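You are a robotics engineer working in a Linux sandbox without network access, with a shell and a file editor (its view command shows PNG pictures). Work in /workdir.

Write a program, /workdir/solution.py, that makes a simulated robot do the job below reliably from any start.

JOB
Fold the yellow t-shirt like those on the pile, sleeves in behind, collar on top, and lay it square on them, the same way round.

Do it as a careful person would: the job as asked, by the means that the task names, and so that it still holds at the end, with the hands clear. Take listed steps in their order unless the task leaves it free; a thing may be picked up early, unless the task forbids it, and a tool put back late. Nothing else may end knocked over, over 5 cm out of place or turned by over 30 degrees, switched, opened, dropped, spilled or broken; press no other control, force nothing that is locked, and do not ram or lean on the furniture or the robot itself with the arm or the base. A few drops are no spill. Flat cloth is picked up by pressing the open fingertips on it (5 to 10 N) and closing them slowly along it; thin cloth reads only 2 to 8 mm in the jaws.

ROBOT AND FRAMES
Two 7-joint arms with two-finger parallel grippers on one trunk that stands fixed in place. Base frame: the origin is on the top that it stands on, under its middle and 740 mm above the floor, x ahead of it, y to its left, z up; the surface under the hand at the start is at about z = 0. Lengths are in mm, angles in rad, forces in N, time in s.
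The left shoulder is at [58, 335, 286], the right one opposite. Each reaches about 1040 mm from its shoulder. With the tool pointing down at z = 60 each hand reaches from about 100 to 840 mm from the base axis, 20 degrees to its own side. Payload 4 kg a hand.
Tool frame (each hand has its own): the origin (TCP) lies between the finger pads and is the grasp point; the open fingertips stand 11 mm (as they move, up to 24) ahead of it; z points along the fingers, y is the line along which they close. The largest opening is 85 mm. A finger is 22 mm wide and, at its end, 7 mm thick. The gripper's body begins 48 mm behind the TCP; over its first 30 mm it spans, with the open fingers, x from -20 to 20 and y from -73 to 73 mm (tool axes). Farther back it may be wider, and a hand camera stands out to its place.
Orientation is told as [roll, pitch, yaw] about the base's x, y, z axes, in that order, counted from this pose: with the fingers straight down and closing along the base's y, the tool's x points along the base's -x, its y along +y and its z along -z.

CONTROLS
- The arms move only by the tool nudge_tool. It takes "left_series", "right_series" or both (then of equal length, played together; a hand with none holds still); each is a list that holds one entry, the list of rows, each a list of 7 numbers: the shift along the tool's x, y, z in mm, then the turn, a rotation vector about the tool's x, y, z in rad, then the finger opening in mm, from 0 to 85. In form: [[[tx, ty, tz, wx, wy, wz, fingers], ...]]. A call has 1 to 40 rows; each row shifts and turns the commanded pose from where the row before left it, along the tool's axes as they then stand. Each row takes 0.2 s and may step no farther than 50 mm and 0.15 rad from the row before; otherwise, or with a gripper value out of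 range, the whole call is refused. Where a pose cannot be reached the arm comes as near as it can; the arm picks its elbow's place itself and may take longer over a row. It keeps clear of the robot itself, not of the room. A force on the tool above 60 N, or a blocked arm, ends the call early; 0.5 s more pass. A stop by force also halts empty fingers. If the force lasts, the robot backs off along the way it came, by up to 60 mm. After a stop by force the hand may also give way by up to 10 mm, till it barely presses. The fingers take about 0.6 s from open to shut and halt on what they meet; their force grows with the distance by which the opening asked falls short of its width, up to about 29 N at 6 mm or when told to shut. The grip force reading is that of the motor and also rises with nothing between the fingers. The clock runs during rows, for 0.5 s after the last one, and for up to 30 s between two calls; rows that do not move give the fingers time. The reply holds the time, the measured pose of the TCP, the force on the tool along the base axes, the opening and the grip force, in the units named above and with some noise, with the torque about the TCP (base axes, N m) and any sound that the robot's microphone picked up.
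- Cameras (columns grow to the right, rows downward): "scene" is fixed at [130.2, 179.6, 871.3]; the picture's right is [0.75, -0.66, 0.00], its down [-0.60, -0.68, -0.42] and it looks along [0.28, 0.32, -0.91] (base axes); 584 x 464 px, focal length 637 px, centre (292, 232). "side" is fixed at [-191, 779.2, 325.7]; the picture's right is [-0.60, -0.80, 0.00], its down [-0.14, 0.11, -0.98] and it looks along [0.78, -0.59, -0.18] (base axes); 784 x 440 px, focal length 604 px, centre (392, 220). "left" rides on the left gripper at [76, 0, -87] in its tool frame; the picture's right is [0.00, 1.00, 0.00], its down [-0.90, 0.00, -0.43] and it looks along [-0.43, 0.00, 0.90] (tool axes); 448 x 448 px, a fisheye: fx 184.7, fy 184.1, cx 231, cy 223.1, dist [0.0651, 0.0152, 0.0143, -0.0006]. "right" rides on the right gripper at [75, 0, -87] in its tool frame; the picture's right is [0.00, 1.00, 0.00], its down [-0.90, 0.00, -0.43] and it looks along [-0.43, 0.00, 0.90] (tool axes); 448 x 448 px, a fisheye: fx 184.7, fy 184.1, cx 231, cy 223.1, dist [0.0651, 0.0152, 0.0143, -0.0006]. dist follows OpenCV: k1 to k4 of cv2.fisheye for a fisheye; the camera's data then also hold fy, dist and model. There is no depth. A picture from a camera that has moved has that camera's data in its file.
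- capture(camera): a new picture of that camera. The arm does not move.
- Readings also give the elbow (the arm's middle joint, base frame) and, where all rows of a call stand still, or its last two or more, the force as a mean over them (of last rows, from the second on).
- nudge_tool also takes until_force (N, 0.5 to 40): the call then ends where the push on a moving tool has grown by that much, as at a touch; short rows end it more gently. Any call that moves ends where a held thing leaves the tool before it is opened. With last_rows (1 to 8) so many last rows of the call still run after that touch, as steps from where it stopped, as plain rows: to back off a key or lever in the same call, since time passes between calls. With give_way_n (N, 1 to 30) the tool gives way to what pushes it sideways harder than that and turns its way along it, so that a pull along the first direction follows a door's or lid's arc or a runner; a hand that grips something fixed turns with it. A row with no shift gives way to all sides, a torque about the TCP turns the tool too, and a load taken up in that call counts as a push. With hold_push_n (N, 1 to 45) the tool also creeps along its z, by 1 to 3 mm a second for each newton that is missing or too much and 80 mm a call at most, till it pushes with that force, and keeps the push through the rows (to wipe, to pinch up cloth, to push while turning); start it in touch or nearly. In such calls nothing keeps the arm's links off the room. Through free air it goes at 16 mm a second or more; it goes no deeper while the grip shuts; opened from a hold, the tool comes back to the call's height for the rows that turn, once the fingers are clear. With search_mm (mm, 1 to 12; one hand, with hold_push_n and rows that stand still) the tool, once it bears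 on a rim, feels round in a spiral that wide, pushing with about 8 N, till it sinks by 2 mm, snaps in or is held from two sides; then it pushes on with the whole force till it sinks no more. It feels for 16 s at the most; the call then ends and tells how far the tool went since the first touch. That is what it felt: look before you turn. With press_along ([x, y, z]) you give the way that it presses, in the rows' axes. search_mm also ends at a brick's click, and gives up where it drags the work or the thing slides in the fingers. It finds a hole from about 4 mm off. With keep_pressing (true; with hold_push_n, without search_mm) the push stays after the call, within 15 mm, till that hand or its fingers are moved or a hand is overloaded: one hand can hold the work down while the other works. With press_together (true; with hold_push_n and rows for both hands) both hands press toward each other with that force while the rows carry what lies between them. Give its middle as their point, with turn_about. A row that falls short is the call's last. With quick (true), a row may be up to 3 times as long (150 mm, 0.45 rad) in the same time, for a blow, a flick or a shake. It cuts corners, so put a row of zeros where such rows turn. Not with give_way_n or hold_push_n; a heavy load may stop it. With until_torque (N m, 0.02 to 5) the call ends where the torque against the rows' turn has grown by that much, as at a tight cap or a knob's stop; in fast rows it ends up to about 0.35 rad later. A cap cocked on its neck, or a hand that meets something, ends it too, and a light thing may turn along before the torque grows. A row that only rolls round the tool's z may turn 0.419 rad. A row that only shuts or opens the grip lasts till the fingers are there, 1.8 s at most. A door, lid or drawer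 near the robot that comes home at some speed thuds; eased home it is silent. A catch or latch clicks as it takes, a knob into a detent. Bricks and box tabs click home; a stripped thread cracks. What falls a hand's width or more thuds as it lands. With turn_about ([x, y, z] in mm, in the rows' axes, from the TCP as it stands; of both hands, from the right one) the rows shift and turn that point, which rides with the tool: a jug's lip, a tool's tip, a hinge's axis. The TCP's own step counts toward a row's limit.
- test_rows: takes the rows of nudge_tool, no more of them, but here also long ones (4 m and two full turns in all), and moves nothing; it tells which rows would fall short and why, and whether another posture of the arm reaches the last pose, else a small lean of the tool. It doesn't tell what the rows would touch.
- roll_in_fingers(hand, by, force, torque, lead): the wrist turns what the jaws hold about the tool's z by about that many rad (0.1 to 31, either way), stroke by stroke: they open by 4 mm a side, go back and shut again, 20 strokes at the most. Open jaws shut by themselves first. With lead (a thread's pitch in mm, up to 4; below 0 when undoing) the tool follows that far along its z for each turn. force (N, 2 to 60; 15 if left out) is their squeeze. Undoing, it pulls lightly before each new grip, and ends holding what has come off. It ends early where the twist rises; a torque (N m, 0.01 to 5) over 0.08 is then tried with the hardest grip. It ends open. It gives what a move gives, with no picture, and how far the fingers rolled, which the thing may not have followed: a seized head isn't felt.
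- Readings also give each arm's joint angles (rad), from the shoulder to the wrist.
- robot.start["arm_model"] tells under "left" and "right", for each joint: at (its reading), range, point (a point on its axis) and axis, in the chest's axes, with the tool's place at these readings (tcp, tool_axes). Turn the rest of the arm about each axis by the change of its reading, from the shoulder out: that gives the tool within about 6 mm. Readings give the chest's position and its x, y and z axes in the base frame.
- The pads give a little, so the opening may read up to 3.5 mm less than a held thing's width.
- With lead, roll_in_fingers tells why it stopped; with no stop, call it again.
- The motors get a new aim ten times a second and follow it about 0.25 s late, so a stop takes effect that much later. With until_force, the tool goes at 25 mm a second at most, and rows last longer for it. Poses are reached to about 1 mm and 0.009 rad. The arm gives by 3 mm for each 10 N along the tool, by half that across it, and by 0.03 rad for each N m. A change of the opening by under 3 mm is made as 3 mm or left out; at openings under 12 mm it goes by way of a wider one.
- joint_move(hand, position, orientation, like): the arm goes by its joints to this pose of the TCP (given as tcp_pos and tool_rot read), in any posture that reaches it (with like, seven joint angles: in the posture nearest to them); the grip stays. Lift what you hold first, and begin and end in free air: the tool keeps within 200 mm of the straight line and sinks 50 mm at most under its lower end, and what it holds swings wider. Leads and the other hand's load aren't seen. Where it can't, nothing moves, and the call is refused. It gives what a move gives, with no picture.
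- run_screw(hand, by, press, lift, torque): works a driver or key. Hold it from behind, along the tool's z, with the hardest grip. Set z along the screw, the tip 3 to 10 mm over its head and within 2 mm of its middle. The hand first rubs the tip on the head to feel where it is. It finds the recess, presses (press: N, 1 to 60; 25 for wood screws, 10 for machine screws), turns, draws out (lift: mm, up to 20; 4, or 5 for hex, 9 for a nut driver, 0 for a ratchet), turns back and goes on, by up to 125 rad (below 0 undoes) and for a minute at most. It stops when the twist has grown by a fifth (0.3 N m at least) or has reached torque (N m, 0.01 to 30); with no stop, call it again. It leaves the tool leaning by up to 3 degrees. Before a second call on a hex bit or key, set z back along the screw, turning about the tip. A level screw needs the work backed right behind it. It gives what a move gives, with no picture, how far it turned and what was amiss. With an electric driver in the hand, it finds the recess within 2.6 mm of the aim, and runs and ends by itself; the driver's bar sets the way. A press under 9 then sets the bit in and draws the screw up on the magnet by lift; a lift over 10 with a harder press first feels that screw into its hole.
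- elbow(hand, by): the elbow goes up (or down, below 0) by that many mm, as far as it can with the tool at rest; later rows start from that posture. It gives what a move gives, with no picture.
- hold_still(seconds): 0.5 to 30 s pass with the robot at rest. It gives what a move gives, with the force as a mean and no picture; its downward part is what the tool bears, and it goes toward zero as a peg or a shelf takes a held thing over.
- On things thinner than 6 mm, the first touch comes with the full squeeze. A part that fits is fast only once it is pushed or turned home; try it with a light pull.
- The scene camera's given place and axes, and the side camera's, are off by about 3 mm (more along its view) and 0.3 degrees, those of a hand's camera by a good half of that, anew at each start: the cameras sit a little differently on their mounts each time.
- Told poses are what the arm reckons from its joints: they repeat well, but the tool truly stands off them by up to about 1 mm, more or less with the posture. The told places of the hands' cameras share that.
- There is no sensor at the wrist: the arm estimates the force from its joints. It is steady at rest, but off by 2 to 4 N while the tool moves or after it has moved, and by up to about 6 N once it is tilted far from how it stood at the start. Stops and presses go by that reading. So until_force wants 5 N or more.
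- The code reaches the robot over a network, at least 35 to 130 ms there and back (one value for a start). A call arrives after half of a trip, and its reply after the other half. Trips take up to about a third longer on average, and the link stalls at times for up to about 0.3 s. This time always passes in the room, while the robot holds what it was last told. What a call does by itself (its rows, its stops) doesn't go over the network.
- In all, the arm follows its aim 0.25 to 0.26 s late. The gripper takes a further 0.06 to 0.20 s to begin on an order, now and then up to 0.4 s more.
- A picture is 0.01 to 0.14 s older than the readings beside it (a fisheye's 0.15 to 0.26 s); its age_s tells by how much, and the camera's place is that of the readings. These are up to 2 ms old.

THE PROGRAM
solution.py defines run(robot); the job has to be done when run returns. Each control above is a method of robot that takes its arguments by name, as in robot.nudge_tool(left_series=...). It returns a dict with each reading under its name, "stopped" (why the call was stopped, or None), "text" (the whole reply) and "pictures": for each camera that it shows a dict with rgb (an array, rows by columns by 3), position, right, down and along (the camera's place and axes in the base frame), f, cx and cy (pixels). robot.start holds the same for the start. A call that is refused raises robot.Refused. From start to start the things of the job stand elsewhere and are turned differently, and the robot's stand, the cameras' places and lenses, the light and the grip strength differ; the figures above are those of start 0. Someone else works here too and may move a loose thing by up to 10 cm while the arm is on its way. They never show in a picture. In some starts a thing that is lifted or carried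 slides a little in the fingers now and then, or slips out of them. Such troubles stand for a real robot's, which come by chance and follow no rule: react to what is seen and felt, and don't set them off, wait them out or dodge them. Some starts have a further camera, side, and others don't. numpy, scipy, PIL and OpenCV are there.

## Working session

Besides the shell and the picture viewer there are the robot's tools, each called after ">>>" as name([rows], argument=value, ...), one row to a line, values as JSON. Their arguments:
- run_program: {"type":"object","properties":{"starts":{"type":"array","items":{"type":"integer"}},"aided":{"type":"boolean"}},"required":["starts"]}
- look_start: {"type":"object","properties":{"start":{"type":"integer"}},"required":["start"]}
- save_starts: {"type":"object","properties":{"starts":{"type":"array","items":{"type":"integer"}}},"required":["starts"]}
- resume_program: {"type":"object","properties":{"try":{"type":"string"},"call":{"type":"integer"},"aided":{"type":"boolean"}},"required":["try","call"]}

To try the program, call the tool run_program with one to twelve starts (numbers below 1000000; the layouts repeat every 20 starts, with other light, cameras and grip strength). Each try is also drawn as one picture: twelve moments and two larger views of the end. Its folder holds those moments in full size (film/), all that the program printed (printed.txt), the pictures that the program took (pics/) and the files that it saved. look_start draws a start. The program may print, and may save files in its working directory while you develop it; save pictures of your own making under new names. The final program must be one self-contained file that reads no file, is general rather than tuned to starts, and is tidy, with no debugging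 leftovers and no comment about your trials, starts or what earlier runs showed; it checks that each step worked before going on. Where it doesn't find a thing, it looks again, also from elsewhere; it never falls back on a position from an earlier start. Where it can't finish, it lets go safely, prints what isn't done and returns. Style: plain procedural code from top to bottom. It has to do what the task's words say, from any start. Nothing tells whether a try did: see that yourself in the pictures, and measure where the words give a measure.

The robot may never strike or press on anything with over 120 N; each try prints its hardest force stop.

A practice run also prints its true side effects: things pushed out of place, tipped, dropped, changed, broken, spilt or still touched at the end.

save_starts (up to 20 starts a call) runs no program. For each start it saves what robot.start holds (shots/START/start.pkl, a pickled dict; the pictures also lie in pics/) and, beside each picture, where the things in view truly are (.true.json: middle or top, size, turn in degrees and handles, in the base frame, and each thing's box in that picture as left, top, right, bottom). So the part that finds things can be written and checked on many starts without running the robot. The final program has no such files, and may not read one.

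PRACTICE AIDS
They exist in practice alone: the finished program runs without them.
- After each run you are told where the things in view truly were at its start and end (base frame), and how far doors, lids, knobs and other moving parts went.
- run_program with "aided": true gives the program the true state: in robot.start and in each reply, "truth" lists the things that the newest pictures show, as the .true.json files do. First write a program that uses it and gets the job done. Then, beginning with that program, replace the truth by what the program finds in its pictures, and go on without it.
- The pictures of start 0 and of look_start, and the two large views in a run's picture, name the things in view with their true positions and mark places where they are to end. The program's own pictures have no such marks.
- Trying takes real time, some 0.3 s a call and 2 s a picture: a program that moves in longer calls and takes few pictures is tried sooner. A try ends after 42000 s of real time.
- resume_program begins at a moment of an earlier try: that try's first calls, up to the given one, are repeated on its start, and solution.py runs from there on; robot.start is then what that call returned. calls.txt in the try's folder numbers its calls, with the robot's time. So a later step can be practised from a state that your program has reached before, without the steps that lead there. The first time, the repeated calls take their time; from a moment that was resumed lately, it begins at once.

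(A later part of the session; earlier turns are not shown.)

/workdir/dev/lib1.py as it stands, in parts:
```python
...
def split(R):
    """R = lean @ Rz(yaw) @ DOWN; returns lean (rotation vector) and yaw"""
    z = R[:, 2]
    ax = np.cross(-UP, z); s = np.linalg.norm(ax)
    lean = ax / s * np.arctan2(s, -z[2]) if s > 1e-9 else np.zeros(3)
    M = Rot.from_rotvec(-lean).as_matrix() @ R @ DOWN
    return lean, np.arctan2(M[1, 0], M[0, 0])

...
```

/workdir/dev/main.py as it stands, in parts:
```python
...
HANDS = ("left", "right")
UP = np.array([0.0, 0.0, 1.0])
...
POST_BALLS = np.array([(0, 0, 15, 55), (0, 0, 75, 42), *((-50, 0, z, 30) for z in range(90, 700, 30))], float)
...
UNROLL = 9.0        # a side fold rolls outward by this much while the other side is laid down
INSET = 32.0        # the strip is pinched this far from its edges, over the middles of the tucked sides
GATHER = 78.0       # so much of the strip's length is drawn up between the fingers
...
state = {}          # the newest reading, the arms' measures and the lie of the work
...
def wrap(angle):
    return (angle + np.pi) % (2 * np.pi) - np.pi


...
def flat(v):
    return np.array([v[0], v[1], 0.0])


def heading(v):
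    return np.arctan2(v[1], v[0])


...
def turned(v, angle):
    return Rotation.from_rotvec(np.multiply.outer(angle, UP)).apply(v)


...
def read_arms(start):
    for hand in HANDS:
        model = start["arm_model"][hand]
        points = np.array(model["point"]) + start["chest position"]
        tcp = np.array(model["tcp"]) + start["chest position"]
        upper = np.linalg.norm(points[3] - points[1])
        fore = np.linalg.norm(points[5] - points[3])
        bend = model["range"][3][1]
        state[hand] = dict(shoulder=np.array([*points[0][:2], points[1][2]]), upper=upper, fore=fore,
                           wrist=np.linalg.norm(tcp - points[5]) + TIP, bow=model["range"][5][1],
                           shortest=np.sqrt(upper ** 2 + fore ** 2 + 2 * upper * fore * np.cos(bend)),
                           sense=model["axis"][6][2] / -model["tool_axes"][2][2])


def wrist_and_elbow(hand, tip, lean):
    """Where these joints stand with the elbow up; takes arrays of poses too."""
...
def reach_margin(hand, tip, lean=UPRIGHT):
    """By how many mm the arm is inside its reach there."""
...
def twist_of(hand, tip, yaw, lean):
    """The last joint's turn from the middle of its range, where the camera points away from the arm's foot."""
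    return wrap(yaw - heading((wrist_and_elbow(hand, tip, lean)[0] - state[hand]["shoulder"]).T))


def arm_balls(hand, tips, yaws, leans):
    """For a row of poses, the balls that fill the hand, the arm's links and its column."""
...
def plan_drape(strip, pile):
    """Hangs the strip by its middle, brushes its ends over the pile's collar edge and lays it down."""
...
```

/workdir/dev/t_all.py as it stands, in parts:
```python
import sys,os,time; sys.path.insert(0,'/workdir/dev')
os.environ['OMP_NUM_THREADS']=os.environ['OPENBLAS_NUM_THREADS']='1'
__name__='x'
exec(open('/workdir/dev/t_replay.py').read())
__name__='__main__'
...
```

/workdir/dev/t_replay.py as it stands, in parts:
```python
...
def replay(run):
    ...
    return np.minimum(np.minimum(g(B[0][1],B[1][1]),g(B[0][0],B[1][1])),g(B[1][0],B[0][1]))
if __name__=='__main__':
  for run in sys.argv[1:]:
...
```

View /workdir/pics/f.png

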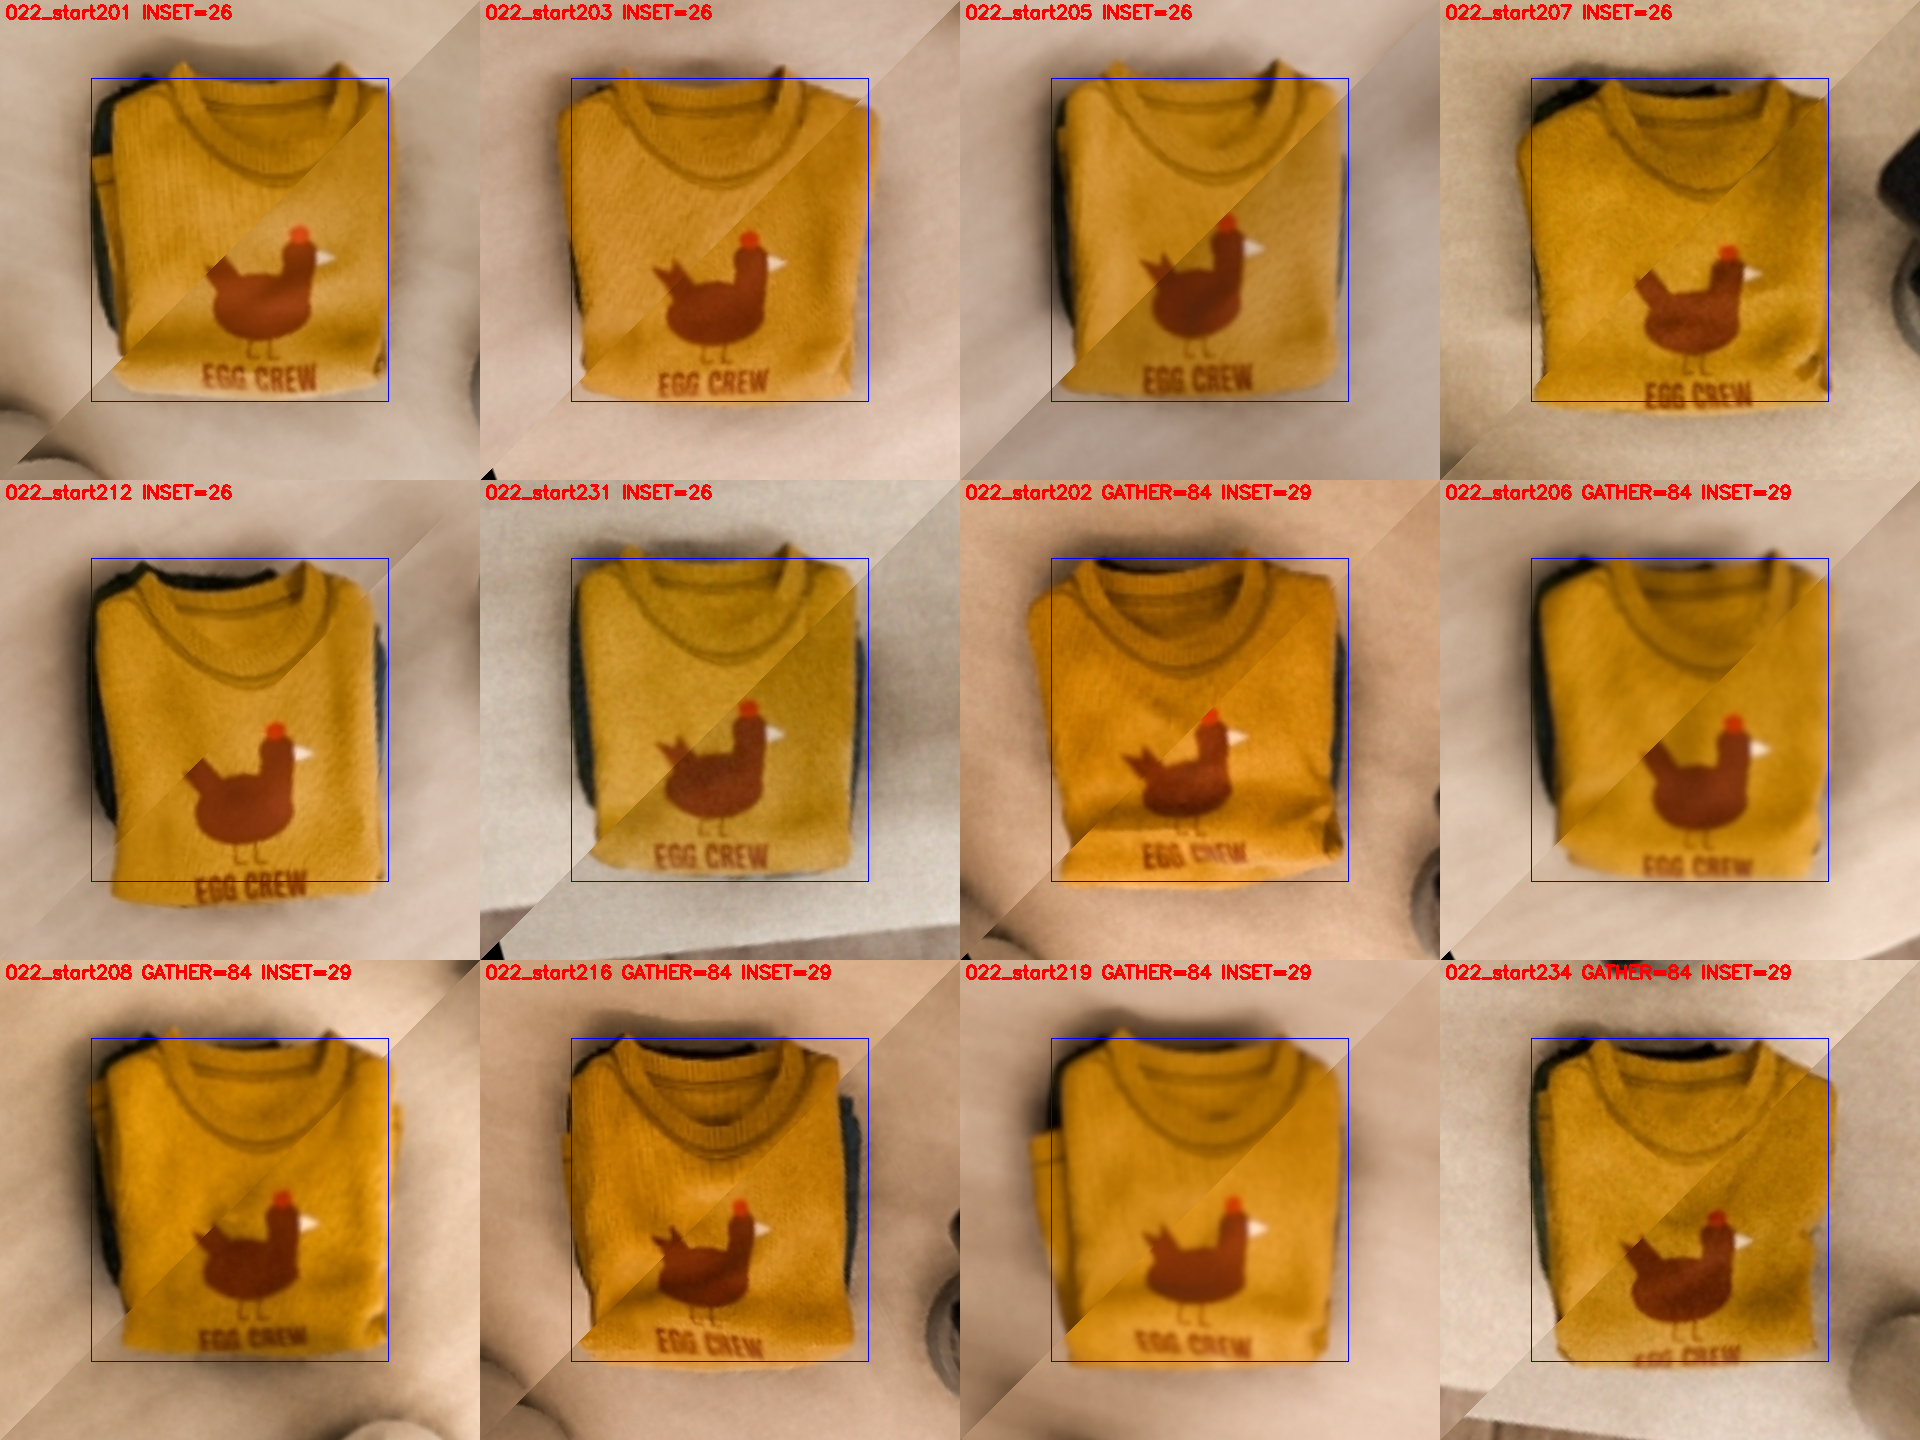

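```bash
cd /workdir; cat dev/sides.py | head -20; python dev/sides.py s.png $(for n in 201 203 205 207 212 231 202 216; do echo 022_start$n; done); python -c "
from PIL import Image; print(Image.open('/workdir/pics/s.png').size)"
```

```text
import sys, glob, cv2, numpy as np
sys.path.insert(0,'/workdir/dev')
from vis import loadpic, truth
import main as b
# usage: sides.py out idx run... : crop of a side picture round the pile
def pile_of(n):
    p=truth(n%20).get('folded blue t-shirt')
    return np.array([111,145,0.]) if p is None else b.flat(p['centre'])
ims=[]; idx=int(sys.argv[2])
for run in sys.argv[3:]:
    n=int(run.split('start')[1]); fs=sorted(glob.glob(f'/workdir/runs/{run}/pics/*_side.png'))
    if not fs: continue
    p=loadpic(fs[idx]); c=pile_of(n)+50*b.UP
    u,v=b.pixel_of(p,c[None]); d=(c-np.array(p['position']))@np.array(p['along']); s=p['f']/d
    K=2.0/s
    M=np.array([[K,0,320-K*u[0]],[0,K,200-K*v[0]]])
    im=cv2.warpAffine(np.ascontiguousarray(p['rgb'][:,:,::-1]),M,(640,340),flags=cv2.INTER_CUBIC)
    cv2.putText(im,run,(5,20),0,0.6,(0,0,255),2); ims.append(im)
while len(ims)%3: ims.append(ims[0]*0)
cv2.imwrite('/workdir/pics/'+sys.argv[1],np.vstack([np.hstack(ims[i:i+3]) for i in range(0,len(ims),3)]))
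(1920, 680)Traceback (most recent call last):
  File "/workdir/dev/sides.py", line 9, in <module>
    ims=[]; idx=int(sys.argv[2])
                ~~~^^^^^^^^^^^^^
ValueError: invalid literal for int() with base 10: '022_start201'
```

View /workdir/pics/s.png

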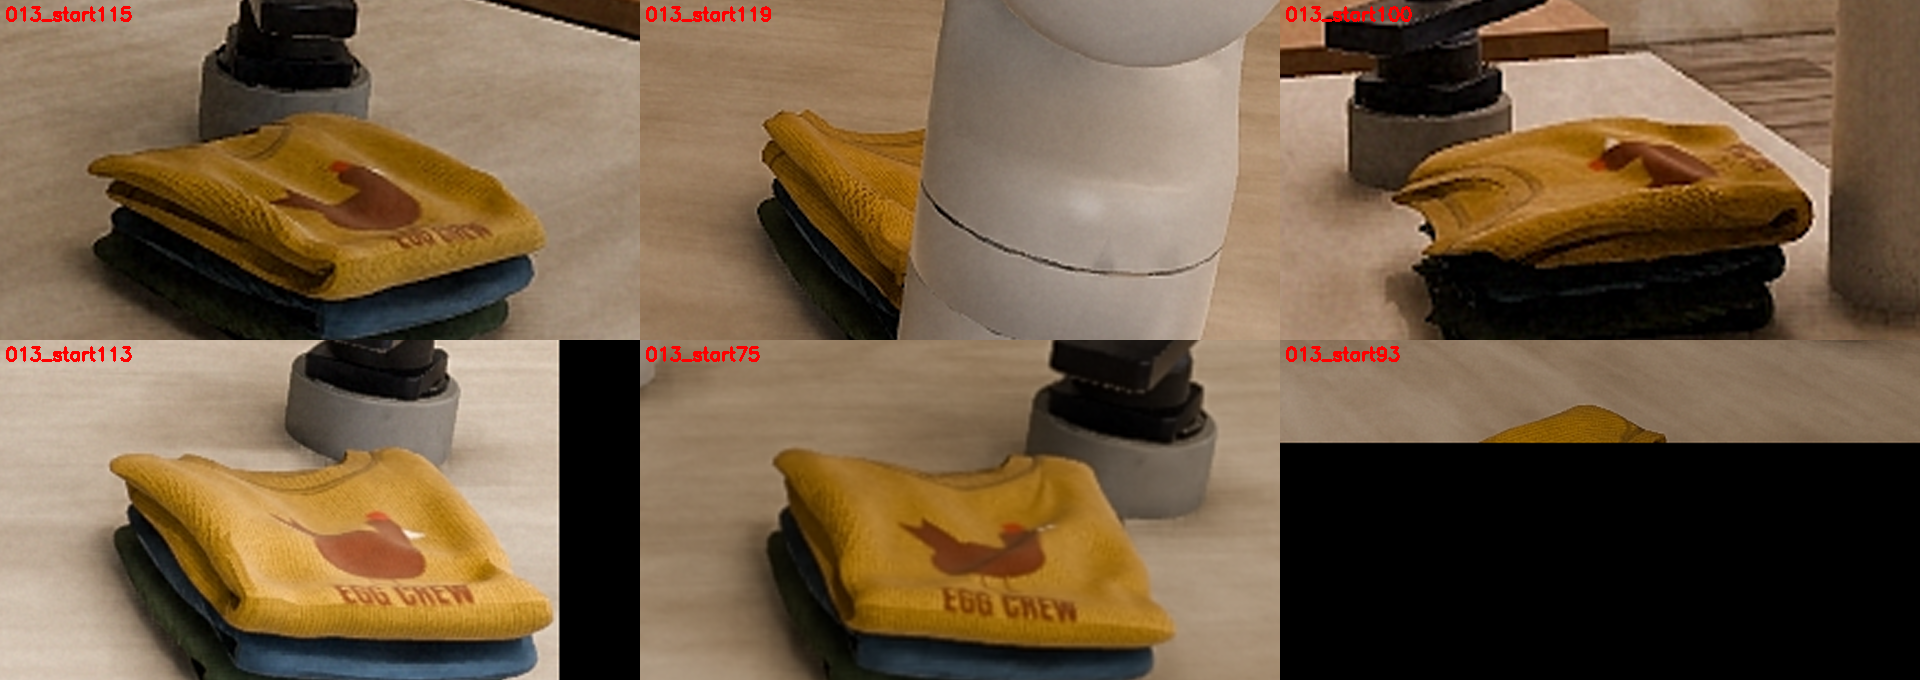

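```bash
cd /workdir; python dev/sides.py s.png -1 $(for n in 201 203 205 207 212 231 202 206 216 234; do echo 022_start$n; done)
```

```text
(no output)
```

View /workdir/pics/s.png

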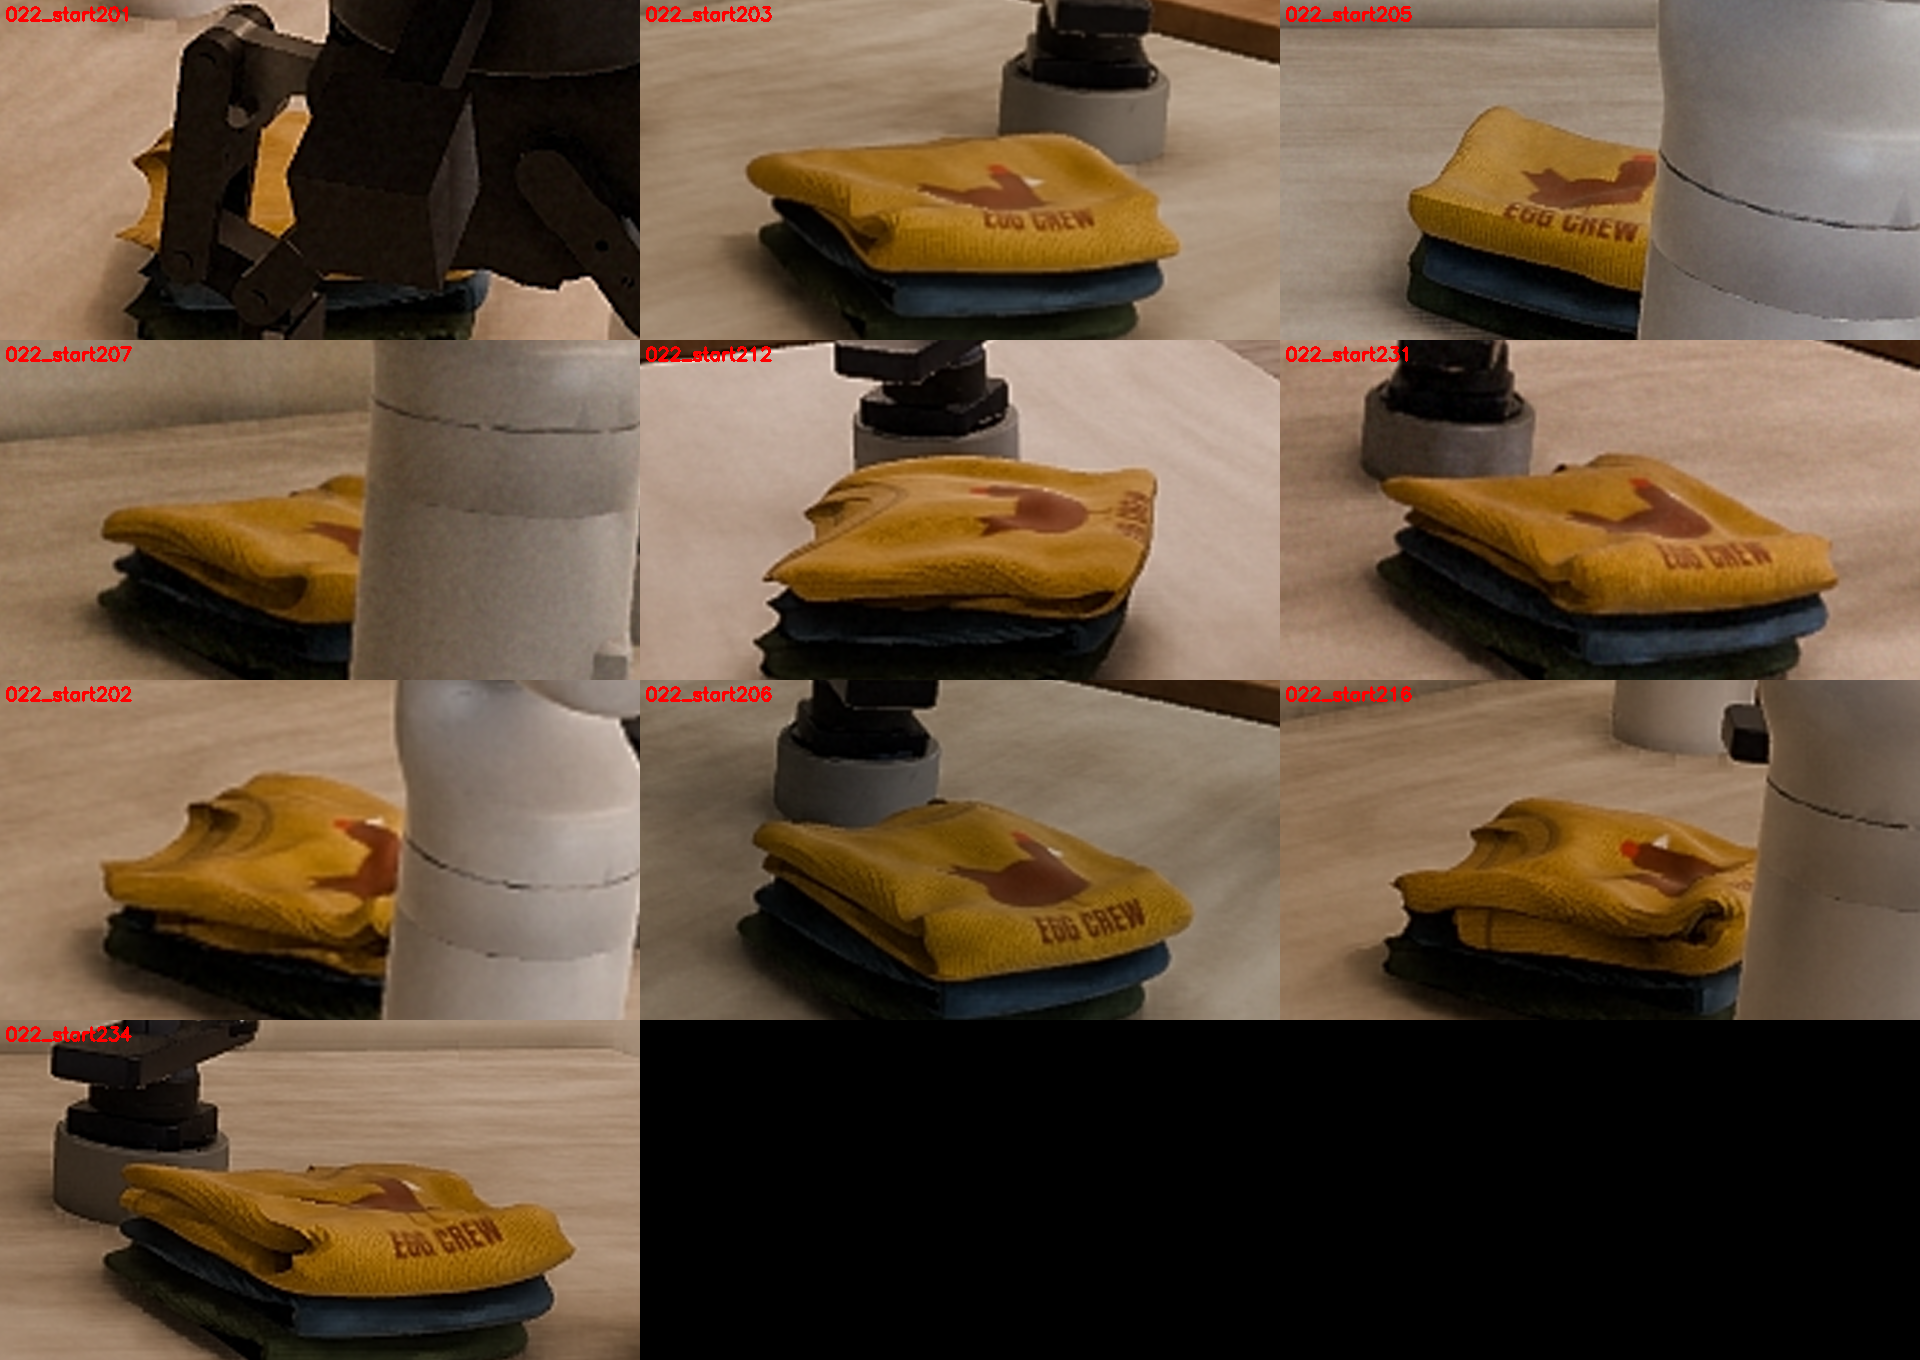

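```bash
cd /workdir; sed -i 's/^INSET = 32.0 /INSET = 26.0 /' dev/main.py; cat > dev/t_rand.py <<'E'
import sys,os,time; sys.path.insert(0,'/workdir/dev')
os.environ['OMP_NUM_THREADS']=os.environ['OPENBLAS_NUM_THREADS']='1'
__name__='x'
exec(open('/workdir/dev/t_replay.py').read())
__name__='__main__'
import glob
def halves(r): return np.concatenate([r,(r[:-1]+r[1:])/2])
runs={}
for d in sorted(glob.glob('/workdir/runs/02[12]_*')): runs[int(d.split('start')[1])%20]=os.path.basename(d)
def one(seed):
    rng=np.random.default_rng(seed); lay=seed%20
    strip,pile=replay(runs[lay])
    feet=[np.zeros(3),*(flat(state[h]['shoulder']) for h in HANDS)]
    while True:
        d=flat(rng.uniform(-35,35,2)); a=np.radians(rng.uniform(-15,15)); pu=turned(pile['up'],a)
        p=dict(pile,middle=pile['middle']+d,up=pu,right=np.cross(pu,UP))
        off=np.array(feet)-p['middle']
        if np.hypot(np.maximum(np.abs(off@p['right'])-83,0),np.maximum(np.abs(off@pu)-89,0)).min()>70: break
    pile=p; st=plan_drape(strip,pile)
    T={h:[halves(np.array(c)) for c in zip(*st[h])] for h in HANDS}; B=[arm_balls(h,*T[h]) for h in HANDS]
    g=lambda a,b:(np.linalg.norm(a[:,None,:,:3]-b[None,:,:,:3],axis=-1)-a[:,None,:,3]-b[None,:,:,3]).min()
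    r=dict(seed=seed,lay=lay,hands=g(B[0][0],B[1][0]),arms=min(g(B[0][1],B[1][1]),g(B[0][0],B[1][1]),g(B[1][0],B[0][1])),reach=1e3,post=1e3,col=1e3,dl=0,db=0,lean=0,tw=0)
    for i,h in enumerate(HANDS):
        L=np.array([p[2] for p in st[h]]); w=wrist_and_elbow(h,np.array([p[0] for p in st[h]]),L)[0]-state[h]['shoulder']
        r['reach']=min(r['reach'],reach_margin(h,T[h][0],T[h][2]).min()); r['post']=min(r['post'],g(np.vstack(B[i][:2]),POST_BALLS[:,None])); r['col']=min(r['col'],g(B[i][0],np.vstack([B[0][2],B[1][2]])))
        r['dl']=max(r['dl'],np.linalg.norm(np.diff(L,axis=0),axis=1).max()); r['db']=max(r['db'],np.abs(wrap(np.diff(heading(w.T)))).max()); r['lean']=max(r['lean'],np.linalg.norm(L,axis=1).max()); r['tw']=max(r['tw'],np.abs(twist_of(h,*T[h])).max())
    return r
from multiprocessing import Pool
with Pool(2) as P: R=P.map(one,range(int(sys.argv[1])))
for k,s in (('hands',1),('arms',1),('reach',1),('post',1),('col',1),('dl',-1),('db',-1),('lean',-1),('tw',-1)):
    print(k,[(r['seed'],round(float(r[k]),2)) for r in sorted(R,key=lambda r:s*r[k])[:5]])
E
time python dev/t_rand.py 100
```

```text
hands [(91, 9.05), (11, 9.3), (71, 9.33), (14, 9.33), (34, 9.52)]
arms [(88, 43.36), (0, 43.56), (20, 43.57), (48, 43.7), (19, 43.88)]
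reach [(91, 17.97), (54, 18.21), (29, 18.41), (36, 18.44), (69, 18.64)]
post [(34, 17.36), (54, 18.08), (14, 18.16), (90, 18.71), (70, 18.86)]
col [(88, 17.46), (48, 17.6), (68, 17.67), (28, 17.81), (8, 20.26)]
dl [(0, 0.18), (20, 0.17), (88, 0.17), (48, 0.17), (59, 0.17)]
db [(54, 0.52), (51, 0.35), (94, 0.34), (66, 0.32), (53, 0.31)]
lean [(91, 0.84), (11, 0.74), (54, 0.72), (90, 0.7), (89, 0.7)]
tw [(57, 2.43), (17, 2.42), (97, 2.41), (26, 2.41), (66, 2.4)]
real	6m21.987s
user	12m19.834s
sys	0m0.252s
```

```bash
cd /workdir; cp dev/main.py solution.py; cp dev/main.py dev/old/main_023.py; awk 'length>120{print FNR": "length}' solution.py; python -m pyflakes solution.py 2>&1 | head; grep -nE 'open\(|truth|print\(|import ' solution.py; python - <<'E'
import ast,re
s=open('/workdir/solution.py').read(); t=ast.parse(s)
for n in t.body:
    names=[n.name] if isinstance(n,(ast.FunctionDef,ast.ClassDef)) else [x.id for x in getattr(n,'targets',[]) if isinstance(x,ast.Name)]
    for k in names:
        if len(re.findall(r'\b'+k+r'\b',s))<2: print('unused',k)
E
sed -n '28,40p;533,568p' solution.py; md5sum solution.py
```

```text
python3.13: No module named pyflakes
7:import itertools
9:import cv2
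10:import numpy as np
11:from scipy import ndimage
12:from scipy.optimize import least_squares
13:from scipy.spatial import ConvexHull, cKDTree
14:from scipy.spatial.transform import Rotation
788:    print("The t-shirt lies folded on the pile; its edges are within %.0f mm of the pile's." % np.abs(edges).max())
797:        print("Not done:", reason)
LINK_RADIUS = 47.0
ELBOW_ROOM = 345.0  # both hands fit side by side no nearer than this to an arm's foot

CLOTH_TOP = 6.0     # height of the cloth on the table
FLARE = 20.0        # the strip widens by this much while it hangs
UNROLL = 9.0        # a side fold rolls outward by this much while the other side is laid down
INSET = 26.0        # the strip is pinched this far from its edges, over the middles of the tucked sides
GATHER = 78.0       # so much of the strip's length is drawn up between the fingers
PRESS = 9.0         # the fingertips press on the cloth with this force
HELD = 1.2          # the jaws read more than this with cloth between them

state = {}          # the newest reading, the arms' measures and the lie of the work

    """Both hands' poses as they carry the line between ends through keys of (middle, turn, wished lean).

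    The first key hovers and the second one pinches. The wrists lean as wished along way, as far as
    reach and room allow. Any other lean changes gently, so that the hands neither meet nor twist the cloth.
    """
    middles, turns, wishes = (np.array(column) for column in zip(*keys))
    tips = [middles + turned(end - ends.mean(0), turns) for end in ends]
    yaws = [yaw + turns for yaw in yaws]
    ways, bars = turned(way, turns), turned(unit(ends[0] - ends[1]), turns)
    firmness = np.where(np.arange(len(keys)) == 1, 200, 12)

    def leans_of(x):
        return [forward[:, None] * ways + side[:, None] * bars for forward, side in x.reshape(2, 2, -1)]

    def faults(x):
        poses = [[with_halfways(rows) for rows in hand] for hand in zip(tips, yaws, leans_of(x))]
        balls = [arm_balls(hand, *poses[i]) for i, hand in enumerate(HANDS)]
        found = [2 * crowding(balls[0][0], balls[1][0], 10), crowding(balls[0][1], balls[1][1], 45)]
        for i, (forward, side) in enumerate(x.reshape(2, 2, -1)):
            found += [np.maximum(20 - reach_margin(HANDS[i], poses[i][0], poses[i][2]), 0),
                      crowding(balls[i][0], balls[1 - i][1], 45),
                      crowding(balls[i][0], np.vstack([balls[0][2], balls[1][2]]), 20),
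                      crowding(np.vstack(balls[i][:2]), POST_BALLS[:, None], 20),
                      60 * np.maximum(np.abs(twist_of(HANDS[i], *poses[i])) - 2.4, 0),
                      firmness * (forward - wishes), 50 * np.diff(forward - wishes),
                      8 * side, 20 * (side - side[1]), 80 * np.diff(side), [200 * max(abs(side[1]) - 0.42, 0)]]
        return np.concatenate(found)

    guesses = [np.array([[sense * wishes, 0 * wishes + side] for side in (0.2, -0.2)]).ravel() for sense in (1, -1)]
    fits = [least_squares(faults, guess, bounds=(-0.9, 0.9), max_nfev=30, ftol=1e-3) for guess in guesses]
    leans = leans_of(min(fits, key=lambda fit: fit.cost).x)
    return {hand: list(zip(tips[i], yaws[i], leans[i])) for i, hand in enumerate(HANDS)}


def plan_tuck(ends, out, flap, spot, turn):
    """Lifts the fold line inward till the flap hangs free, then lays it outward at its spot."""
b74463606dfa970419a3c27e3492ceeb  solution.py
```

>>> run_program(starts=[300,301,302,303,304,305,306,307,308,309,310,311], aided=false)

```text
start 300: the program ran to its end; ended at 161 s after 88 calls; force stops 0; side effects: none; picture: runs/023_start300/film.png
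truly, at the start (base frame, mm): yellow t-shirt middle [484.0, 409.0, 2.0], its own corners (two of the hem, then the upper outer ends) [[426.0, 627.0, 2.0], [258.0, 417.0, 4.0], [422.0, 191.0, 3.0], [683.0, 517.0, 3.0]], the middle of its top edge [610.0, 308.0, 2.0], 100% lying open; folded blue t-shirt middle [147.0, 190.0, 30.0], turned -140.0 degrees; folded green t-shirt middle [152.0, 183.0, 10.0], turned -143.0 degrees
truly, at the end (base frame, mm): yellow t-shirt middle [142.0, 199.0, 54.0], its own corners (two of the hem, then the upper outer ends) [[216.0, 170.0, 50.0], [166.0, 128.0, 49.0], [184.0, 176.0, 47.0], [134.0, 145.0, 58.0]], the middle of its top edge [207.0, 133.0, 42.0], 27% lying open; folded blue t-shirt middle [147.0, 190.0, 30.0], turned -140.0 degrees; folded green t-shirt middle [152.0, 183.0, 10.0], turned -143.0 degrees
The t-shirt lies folded on the pile; its edges are within 11 mm of the pile's.

start 301: the program ran to its end; ended at 172 s after 90 calls; force stops 0; side effects: none; picture: runs/023_start301/film.png
truly, at the start (base frame, mm): yellow t-shirt middle [390.0, 419.0, 2.0], its own corners (two of the hem, then the upper outer ends) [[319.0, 634.0, 2.0], [164.0, 414.0, 4.0], [342.0, 198.0, 3.0], [582.0, 540.0, 3.0]], the middle of its top edge [522.0, 327.0, 2.0], 100% lying open; folded blue t-shirt middle [155.0, 129.0, 30.0], turned -116.0 degrees; folded green t-shirt middle [168.0, 133.0, 10.0], turned -119.0 degrees
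truly, at the end (base frame, mm): yellow t-shirt middle [142.0, 137.0, 53.0], its own corners (two of the hem, then the upper outer ends) [[222.0, 149.0, 49.0], [197.0, 71.0, 48.0], [182.0, 113.0, 48.0], [172.0, 102.0, 59.0]], the middle of its top edge [221.0, 97.0, 42.0], 29% lying open; folded blue t-shirt middle [155.0, 129.0, 30.0], turned -116.0 degrees; folded green t-shirt middle [168.0, 133.0, 10.0], turned -119.0 degrees
The t-shirt lies folded on the pile; its edges are within 8 mm of the pile's.

start 302: the program ran to its end; ended at 171 s after 90 calls; force stops 0; side effects: none; picture: runs/023_start302/film.png
truly, at the start (base frame, mm): yellow t-shirt middle [367.0, 437.0, 2.0], its own corners (two of the hem, then the upper outer ends) [[364.0, 663.0, 2.0], [150.0, 501.0, 4.0], [254.0, 241.0, 3.0], [587.0, 493.0, 3.0]], the middle of its top edge [464.0, 309.0, 2.0], 100% lying open; folded blue t-shirt middle [160.0, 120.0, 30.0], turned -112.0 degrees; folded green t-shirt middle [172.0, 124.0, 10.0], turned -114.0 degrees
truly, at the end (base frame, mm): yellow t-shirt middle [147.0, 130.0, 52.0], its own corners (two of the hem, then the upper outer ends) [[226.0, 141.0, 49.0], [203.0, 46.0, 51.0], [191.0, 132.0, 46.0], [179.0, 87.0, 49.0]], the middle of its top edge [230.0, 101.0, 42.0], 29% lying open; folded blue t-shirt middle [160.0, 120.0, 30.0], turned -112.0 degrees; folded green t-shirt middle [172.0, 124.0, 10.0], turned -114.0 degrees
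The t-shirt lies folded on the pile; its edges are within 12 mm of the pile's.

start 303: the program ran to its end; ended at 156 s after 90 calls; force stops 0; side effects: none; picture: runs/023_start303/film.png
truly, at the start (base frame, mm): yellow t-shirt middle [495.0, -416.0, 2.0], its own corners (two of the hem, then the upper outer ends) [[717.0, -375.0, 2.0], [521.0, -191.0, 4.0], [282.0, -338.0, 3.0], [588.0, -623.0, 3.0]], the middle of its top edge [385.0, -534.0, 2.0], 100% lying open; folded blue t-shirt middle [269.0, -84.0, 30.0], turned 113.0 degrees; folded green t-shirt middle [261.0, -86.0, 10.0], turned 110.0 degrees
truly, at the end (base frame, mm): yellow t-shirt middle [275.0, -82.0, 53.0], its own corners (two of the hem, then the upper outer ends) [[224.0, -143.0, 54.0], [201.0, -96.0, 54.0], [245.0, -125.0, 50.0], [234.0, -59.0, 59.0]], the middle of its top edge [197.0, -121.0, 42.0], 28% lying open; folded blue t-shirt middle [269.0, -84.0, 30.0], turned 113.0 degrees; folded green t-shirt middle [261.0, -86.0, 10.0], turned 110.0 degrees
The t-shirt lies folded on the pile; its edges are within 4 mm of the pile's.

start 304: the program ran to its end; ended at 149 s after 84 calls; force stops 0; side effects: none; picture: runs/023_start304/film.png
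truly, at the start (base frame, mm): yellow t-shirt middle [447.0, -359.0, 2.0], its own corners (two of the hem, then the upper outer ends) [[673.0, -337.0, 2.0], [493.0, -137.0, 4.0], [242.0, -262.0, 3.0], [522.0, -573.0, 3.0]], the middle of its top edge [327.0, -466.0, 2.0], 100% lying open
truly, at the end (base frame, mm): yellow t-shirt middle [191.0, -65.0, 52.0], its own corners (two of the hem, then the upper outer ends) [[183.0, -151.0, 48.0], [137.0, -116.0, 50.0], [212.0, -121.0, 52.0], [144.0, -56.0, 53.0]], the middle of its top edge [133.0, -133.0, 43.0], 28% lying open; folded blue t-shirt middle [185.0, -73.0, 30.0], turned 144.0 degrees; folded green t-shirt middle [185.0, -86.0, 10.0], turned 141.0 degrees
The t-shirt lies folded on the pile; its edges are within 4 mm of the pile's.

start 305: the program ran to its end; ended at 160 s after 89 calls; force stops 0; side effects: none; picture: runs/023_start305/film.png
truly, at the start (base frame, mm): yellow t-shirt middle [468.0, 392.0, 2.0], its own corners (two of the hem, then the upper outer ends) [[424.0, 614.0, 2.0], [243.0, 415.0, 4.0], [392.0, 179.0, 3.0], [674.0, 488.0, 3.0]], the middle of its top edge [587.0, 284.0, 2.0], 100% lying open; folded blue t-shirt middle [211.0, 119.0, 30.0], turned -168.0 degrees; folded green t-shirt middle [217.0, 114.0, 10.0], turned -171.0 degrees
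truly, at the end (base frame, mm): yellow t-shirt middle [206.0, 129.0, 54.0], its own corners (two of the hem, then the upper outer ends) [[255.0, 67.0, 52.0], [179.0, 43.0, 50.0], [248.0, 102.0, 57.0], [198.0, 81.0, 55.0]], the middle of its top edge [218.0, 43.0, 43.0], 29% lying open; folded blue t-shirt middle [211.0, 119.0, 30.0], turned -168.0 degrees; folded green t-shirt middle [217.0, 114.0, 10.0], turned -171.0 degrees
The t-shirt lies folded on the pile; its edges are within 3 mm of the pile's.

start 306: the program ran to its end; ended at 138 s after 84 calls; force stops 0; side effects: none; picture: runs/023_start306/film.png
truly, at the start (base frame, mm): yellow t-shirt middle [471.0, -297.0, 2.0], its own corners (two of the hem, then the upper outer ends) [[693.0, -252.0, 2.0], [493.0, -72.0, 4.0], [257.0, -222.0, 3.0], [567.0, -502.0, 3.0]], the middle of its top edge [363.0, -417.0, 2.0], 100% lying open; folded blue t-shirt middle [242.0, -6.0, 30.0], turned 112.0 degrees; folded green t-shirt middle [233.0, -9.0, 10.0], turned 110.0 degrees
truly, at the end (base frame, mm): yellow t-shirt middle [251.0, -5.0, 53.0], its own corners (two of the hem, then the upper outer ends) [[204.0, -80.0, 48.0], [178.0, -19.0, 50.0], [244.0, -63.0, 53.0], [214.0, 22.0, 54.0]], the middle of its top edge [166.0, -41.0, 42.0], 28% lying open; folded blue t-shirt middle [242.0, -6.0, 30.0], turned 112.0 degrees; folded green t-shirt middle [233.0, -9.0, 10.0], turned 110.0 degrees
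The t-shirt lies folded on the pile; its edges are within 10 mm of the pile's.

start 307: the program ran to its end; ended at 163 s after 90 calls; force stops 0; side effects: none; picture: runs/023_start307/film.png
truly, at the start (base frame, mm): yellow t-shirt middle [390.0, 462.0, 2.0], its own corners (two of the hem, then the upper outer ends) [[324.0, 679.0, 2.0], [164.0, 463.0, 4.0], [335.0, 242.0, 3.0], [585.0, 578.0, 3.0]], the middle of its top edge [519.0, 366.0, 2.0], 100% lying open; folded blue t-shirt middle [137.0, 107.0, 30.0], turned -136.0 degrees; folded green t-shirt middle [144.0, 102.0, 10.0], turned -138.0 degrees
truly, at the end (base frame, mm): yellow t-shirt middle [127.0, 119.0, 53.0], its own corners (two of the hem, then the upper outer ends) [[211.0, 102.0, 48.0], [169.0, 50.0, 48.0], [178.0, 138.0, 49.0], [118.0, 70.0, 53.0]], the middle of its top edge [190.0, 53.0, 42.0], 28% lying open; folded blue t-shirt middle [137.0, 107.0, 30.0], turned -136.0 degrees; folded green t-shirt middle [144.0, 102.0, 10.0], turned -138.0 degrees
The t-shirt lies folded on the pile; its edges are within 9 mm of the pile's.

start 308: the program ran to its end; ended at 158 s after 90 calls; force stops 0; side effects: none; picture: runs/023_start308/film.png
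truly, at the start (base frame, mm): yellow t-shirt middle [480.0, 410.0, 2.0], its own corners (two of the hem, then the upper outer ends) [[472.0, 636.0, 2.0], [262.0, 469.0, 4.0], [371.0, 211.0, 3.0], [698.0, 472.0, 3.0]], the middle of its top edge [580.0, 284.0, 2.0], 100% lying open; folded blue t-shirt middle [178.0, 178.0, 30.0], turned -167.0 degrees; folded green t-shirt middle [184.0, 172.0, 10.0], turned -169.0 degrees
truly, at the end (base frame, mm): yellow t-shirt middle [173.0, 192.0, 52.0], its own corners (two of the hem, then the upper outer ends) [[232.0, 128.0, 51.0], [154.0, 105.0, 50.0], [222.0, 174.0, 50.0], [136.0, 155.0, 59.0]], the middle of its top edge [188.0, 102.0, 44.0], 29% lying open; folded blue t-shirt middle [178.0, 178.0, 30.0], turned -167.0 degrees; folded green t-shirt middle [184.0, 172.0, 10.0], turned -169.0 degrees
The t-shirt lies folded on the pile; its edges are within 7 mm of the pile's.

start 309: the program ran to its end; ended at 162 s after 87 calls; force stops 0; side effects: none; picture: runs/023_start309/film.png
truly, at the start (base frame, mm): yellow t-shirt middle [396.0, 449.0, 2.0], its own corners (two of the hem, then the upper outer ends) [[309.0, 658.0, 2.0], [170.0, 427.0, 4.0], [363.0, 224.0, 3.0], [578.0, 583.0, 3.0]], the middle of its top edge [534.0, 366.0, 2.0], 100% lying open; folded blue t-shirt middle [141.0, 140.0, 30.0], turned -130.0 degrees; folded green t-shirt middle [152.0, 138.0, 10.0], turned -133.0 degrees
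truly, at the end (base frame, mm): yellow t-shirt middle [130.0, 149.0, 53.0], its own corners (two of the hem, then the upper outer ends) [[216.0, 149.0, 48.0], [172.0, 74.0, 51.0], [186.0, 140.0, 47.0], [138.0, 100.0, 60.0]], the middle of its top edge [196.0, 88.0, 42.0], 28% lying open; folded blue t-shirt middle [141.0, 140.0, 30.0], turned -130.0 degrees; folded green t-shirt middle [152.0, 138.0, 10.0], turned -133.0 degrees
The t-shirt lies folded on the pile; its edges are within 7 mm of the pile's.

start 310: the program ran to its end; ended at 166 s after 91 calls; force stops 0; side effects: none; picture: runs/023_start310/film.png
truly, at the start (base frame, mm): yellow t-shirt middle [398.0, 374.0, 2.0], its own corners (two of the hem, then the upper outer ends) [[434.0, 597.0, 2.0], [195.0, 473.0, 4.0], [253.0, 199.0, 3.0], [624.0, 392.0, 3.0]], the middle of its top edge [473.0, 231.0, 2.0], 100% lying open; folded blue t-shirt middle [108.0, 130.0, 30.0], turned -142.0 degrees; folded green t-shirt middle [112.0, 122.0, 10.0], turned -144.0 degrees
truly, at the end (base frame, mm): yellow t-shirt middle [98.0, 141.0, 52.0], its own corners (two of the hem, then the upper outer ends) [[171.0, 104.0, 48.0], [120.0, 63.0, 48.0], [157.0, 146.0, 50.0], [90.0, 87.0, 53.0]], the middle of its top edge [153.0, 69.0, 43.0], 28% lying open; folded blue t-shirt middle [108.0, 130.0, 30.0], turned -142.0 degrees; folded green t-shirt middle [112.0, 122.0, 10.0], turned -144.0 degrees
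The t-shirt lies folded on the pile; its edges are within 6 mm of the pile's.

start 311: the program ran to its end; ended at 161 s after 89 calls; force stops 0; side effects: none; picture: runs/023_start311/film.png
truly, at the start (base frame, mm): yellow t-shirt middle [372.0, -218.0, 2.0], its own corners (two of the hem, then the upper outer ends) [[588.0, -149.0, 2.0], [369.0, 8.0, 4.0], [151.0, -167.0, 3.0], [490.0, -412.0, 3.0]], the middle of its top edge [278.0, -349.0, 2.0], 100% lying open; folded blue t-shirt middle [199.0, 93.0, 30.0], turned 129.0 degrees; folded green t-shirt middle [191.0, 90.0, 10.0], turned 126.0 degrees
truly, at the end (base frame, mm): yellow t-shirt middle [201.0, 98.0, 52.0], its own corners (two of the hem, then the upper outer ends) [[179.0, 7.0, 49.0], [137.0, 69.0, 53.0], [195.0, 46.0, 46.0], [152.0, 101.0, 55.0]], the middle of its top edge [127.0, 49.0, 42.0], 29% lying open; folded blue t-shirt middle [199.0, 93.0, 30.0], turned 129.0 degrees; folded green t-shirt middle [191.0, 90.0, 10.0], turned 126.0 degrees
The t-shirt lies folded on the pile; its edges are within 6 mm of the pile's.
```

```bash
cd /workdir; md5sum solution.py runs/023_start300/solution.py; python dev/final.py f.png $(ls runs | grep ^023_); python -c "
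from PIL import Image; im=Image.open('/workdir/pics/f.png'); im.resize((im.width*3//4,im.height*3//4),Image.LANCZOS).save('/workdir/pics/f23.png')"
```

```text
b74463606dfa970419a3c27e3492ceeb  solution.py
b74463606dfa970419a3c27e3492ceeb  runs/023_start300/solution.py
023_start300 L+6 R-9 T+3 B+11  160x192 f0.85 a5
023_start301 L+10 R-2 T-5 B+9  171x183 f0.87 a3
023_start302 L+14 R-4 T-7 B+11  173x182 f0.85 a3
023_start303 L+2 R-2 T+4 B-2  163x180 f0.88 a3
023_start304 L-0 R-5 T+0 B-0  158x178 f0.89 a0
023_start305 L+5 R+2 T-4 B+3  170x177 f0.88 a1
023_start306 L+8 R-10 T+7 B+0  161x185 f0.87 a3
023_start307 L+3 R-7 T-2 B+6  160x182 f0.88 a1
023_start308 L-1 R-2 T-2 B+11  160x187 f0.90 a0
023_start309 L+6 R-1 T-3 B+13  168x189 f0.85 a3
023_start310 L-3 R-1 T-3 B+9  160x184 f0.89 a0
023_start311 L+6 R+3 T+6 B-3  172x180 f0.85 a-0
```

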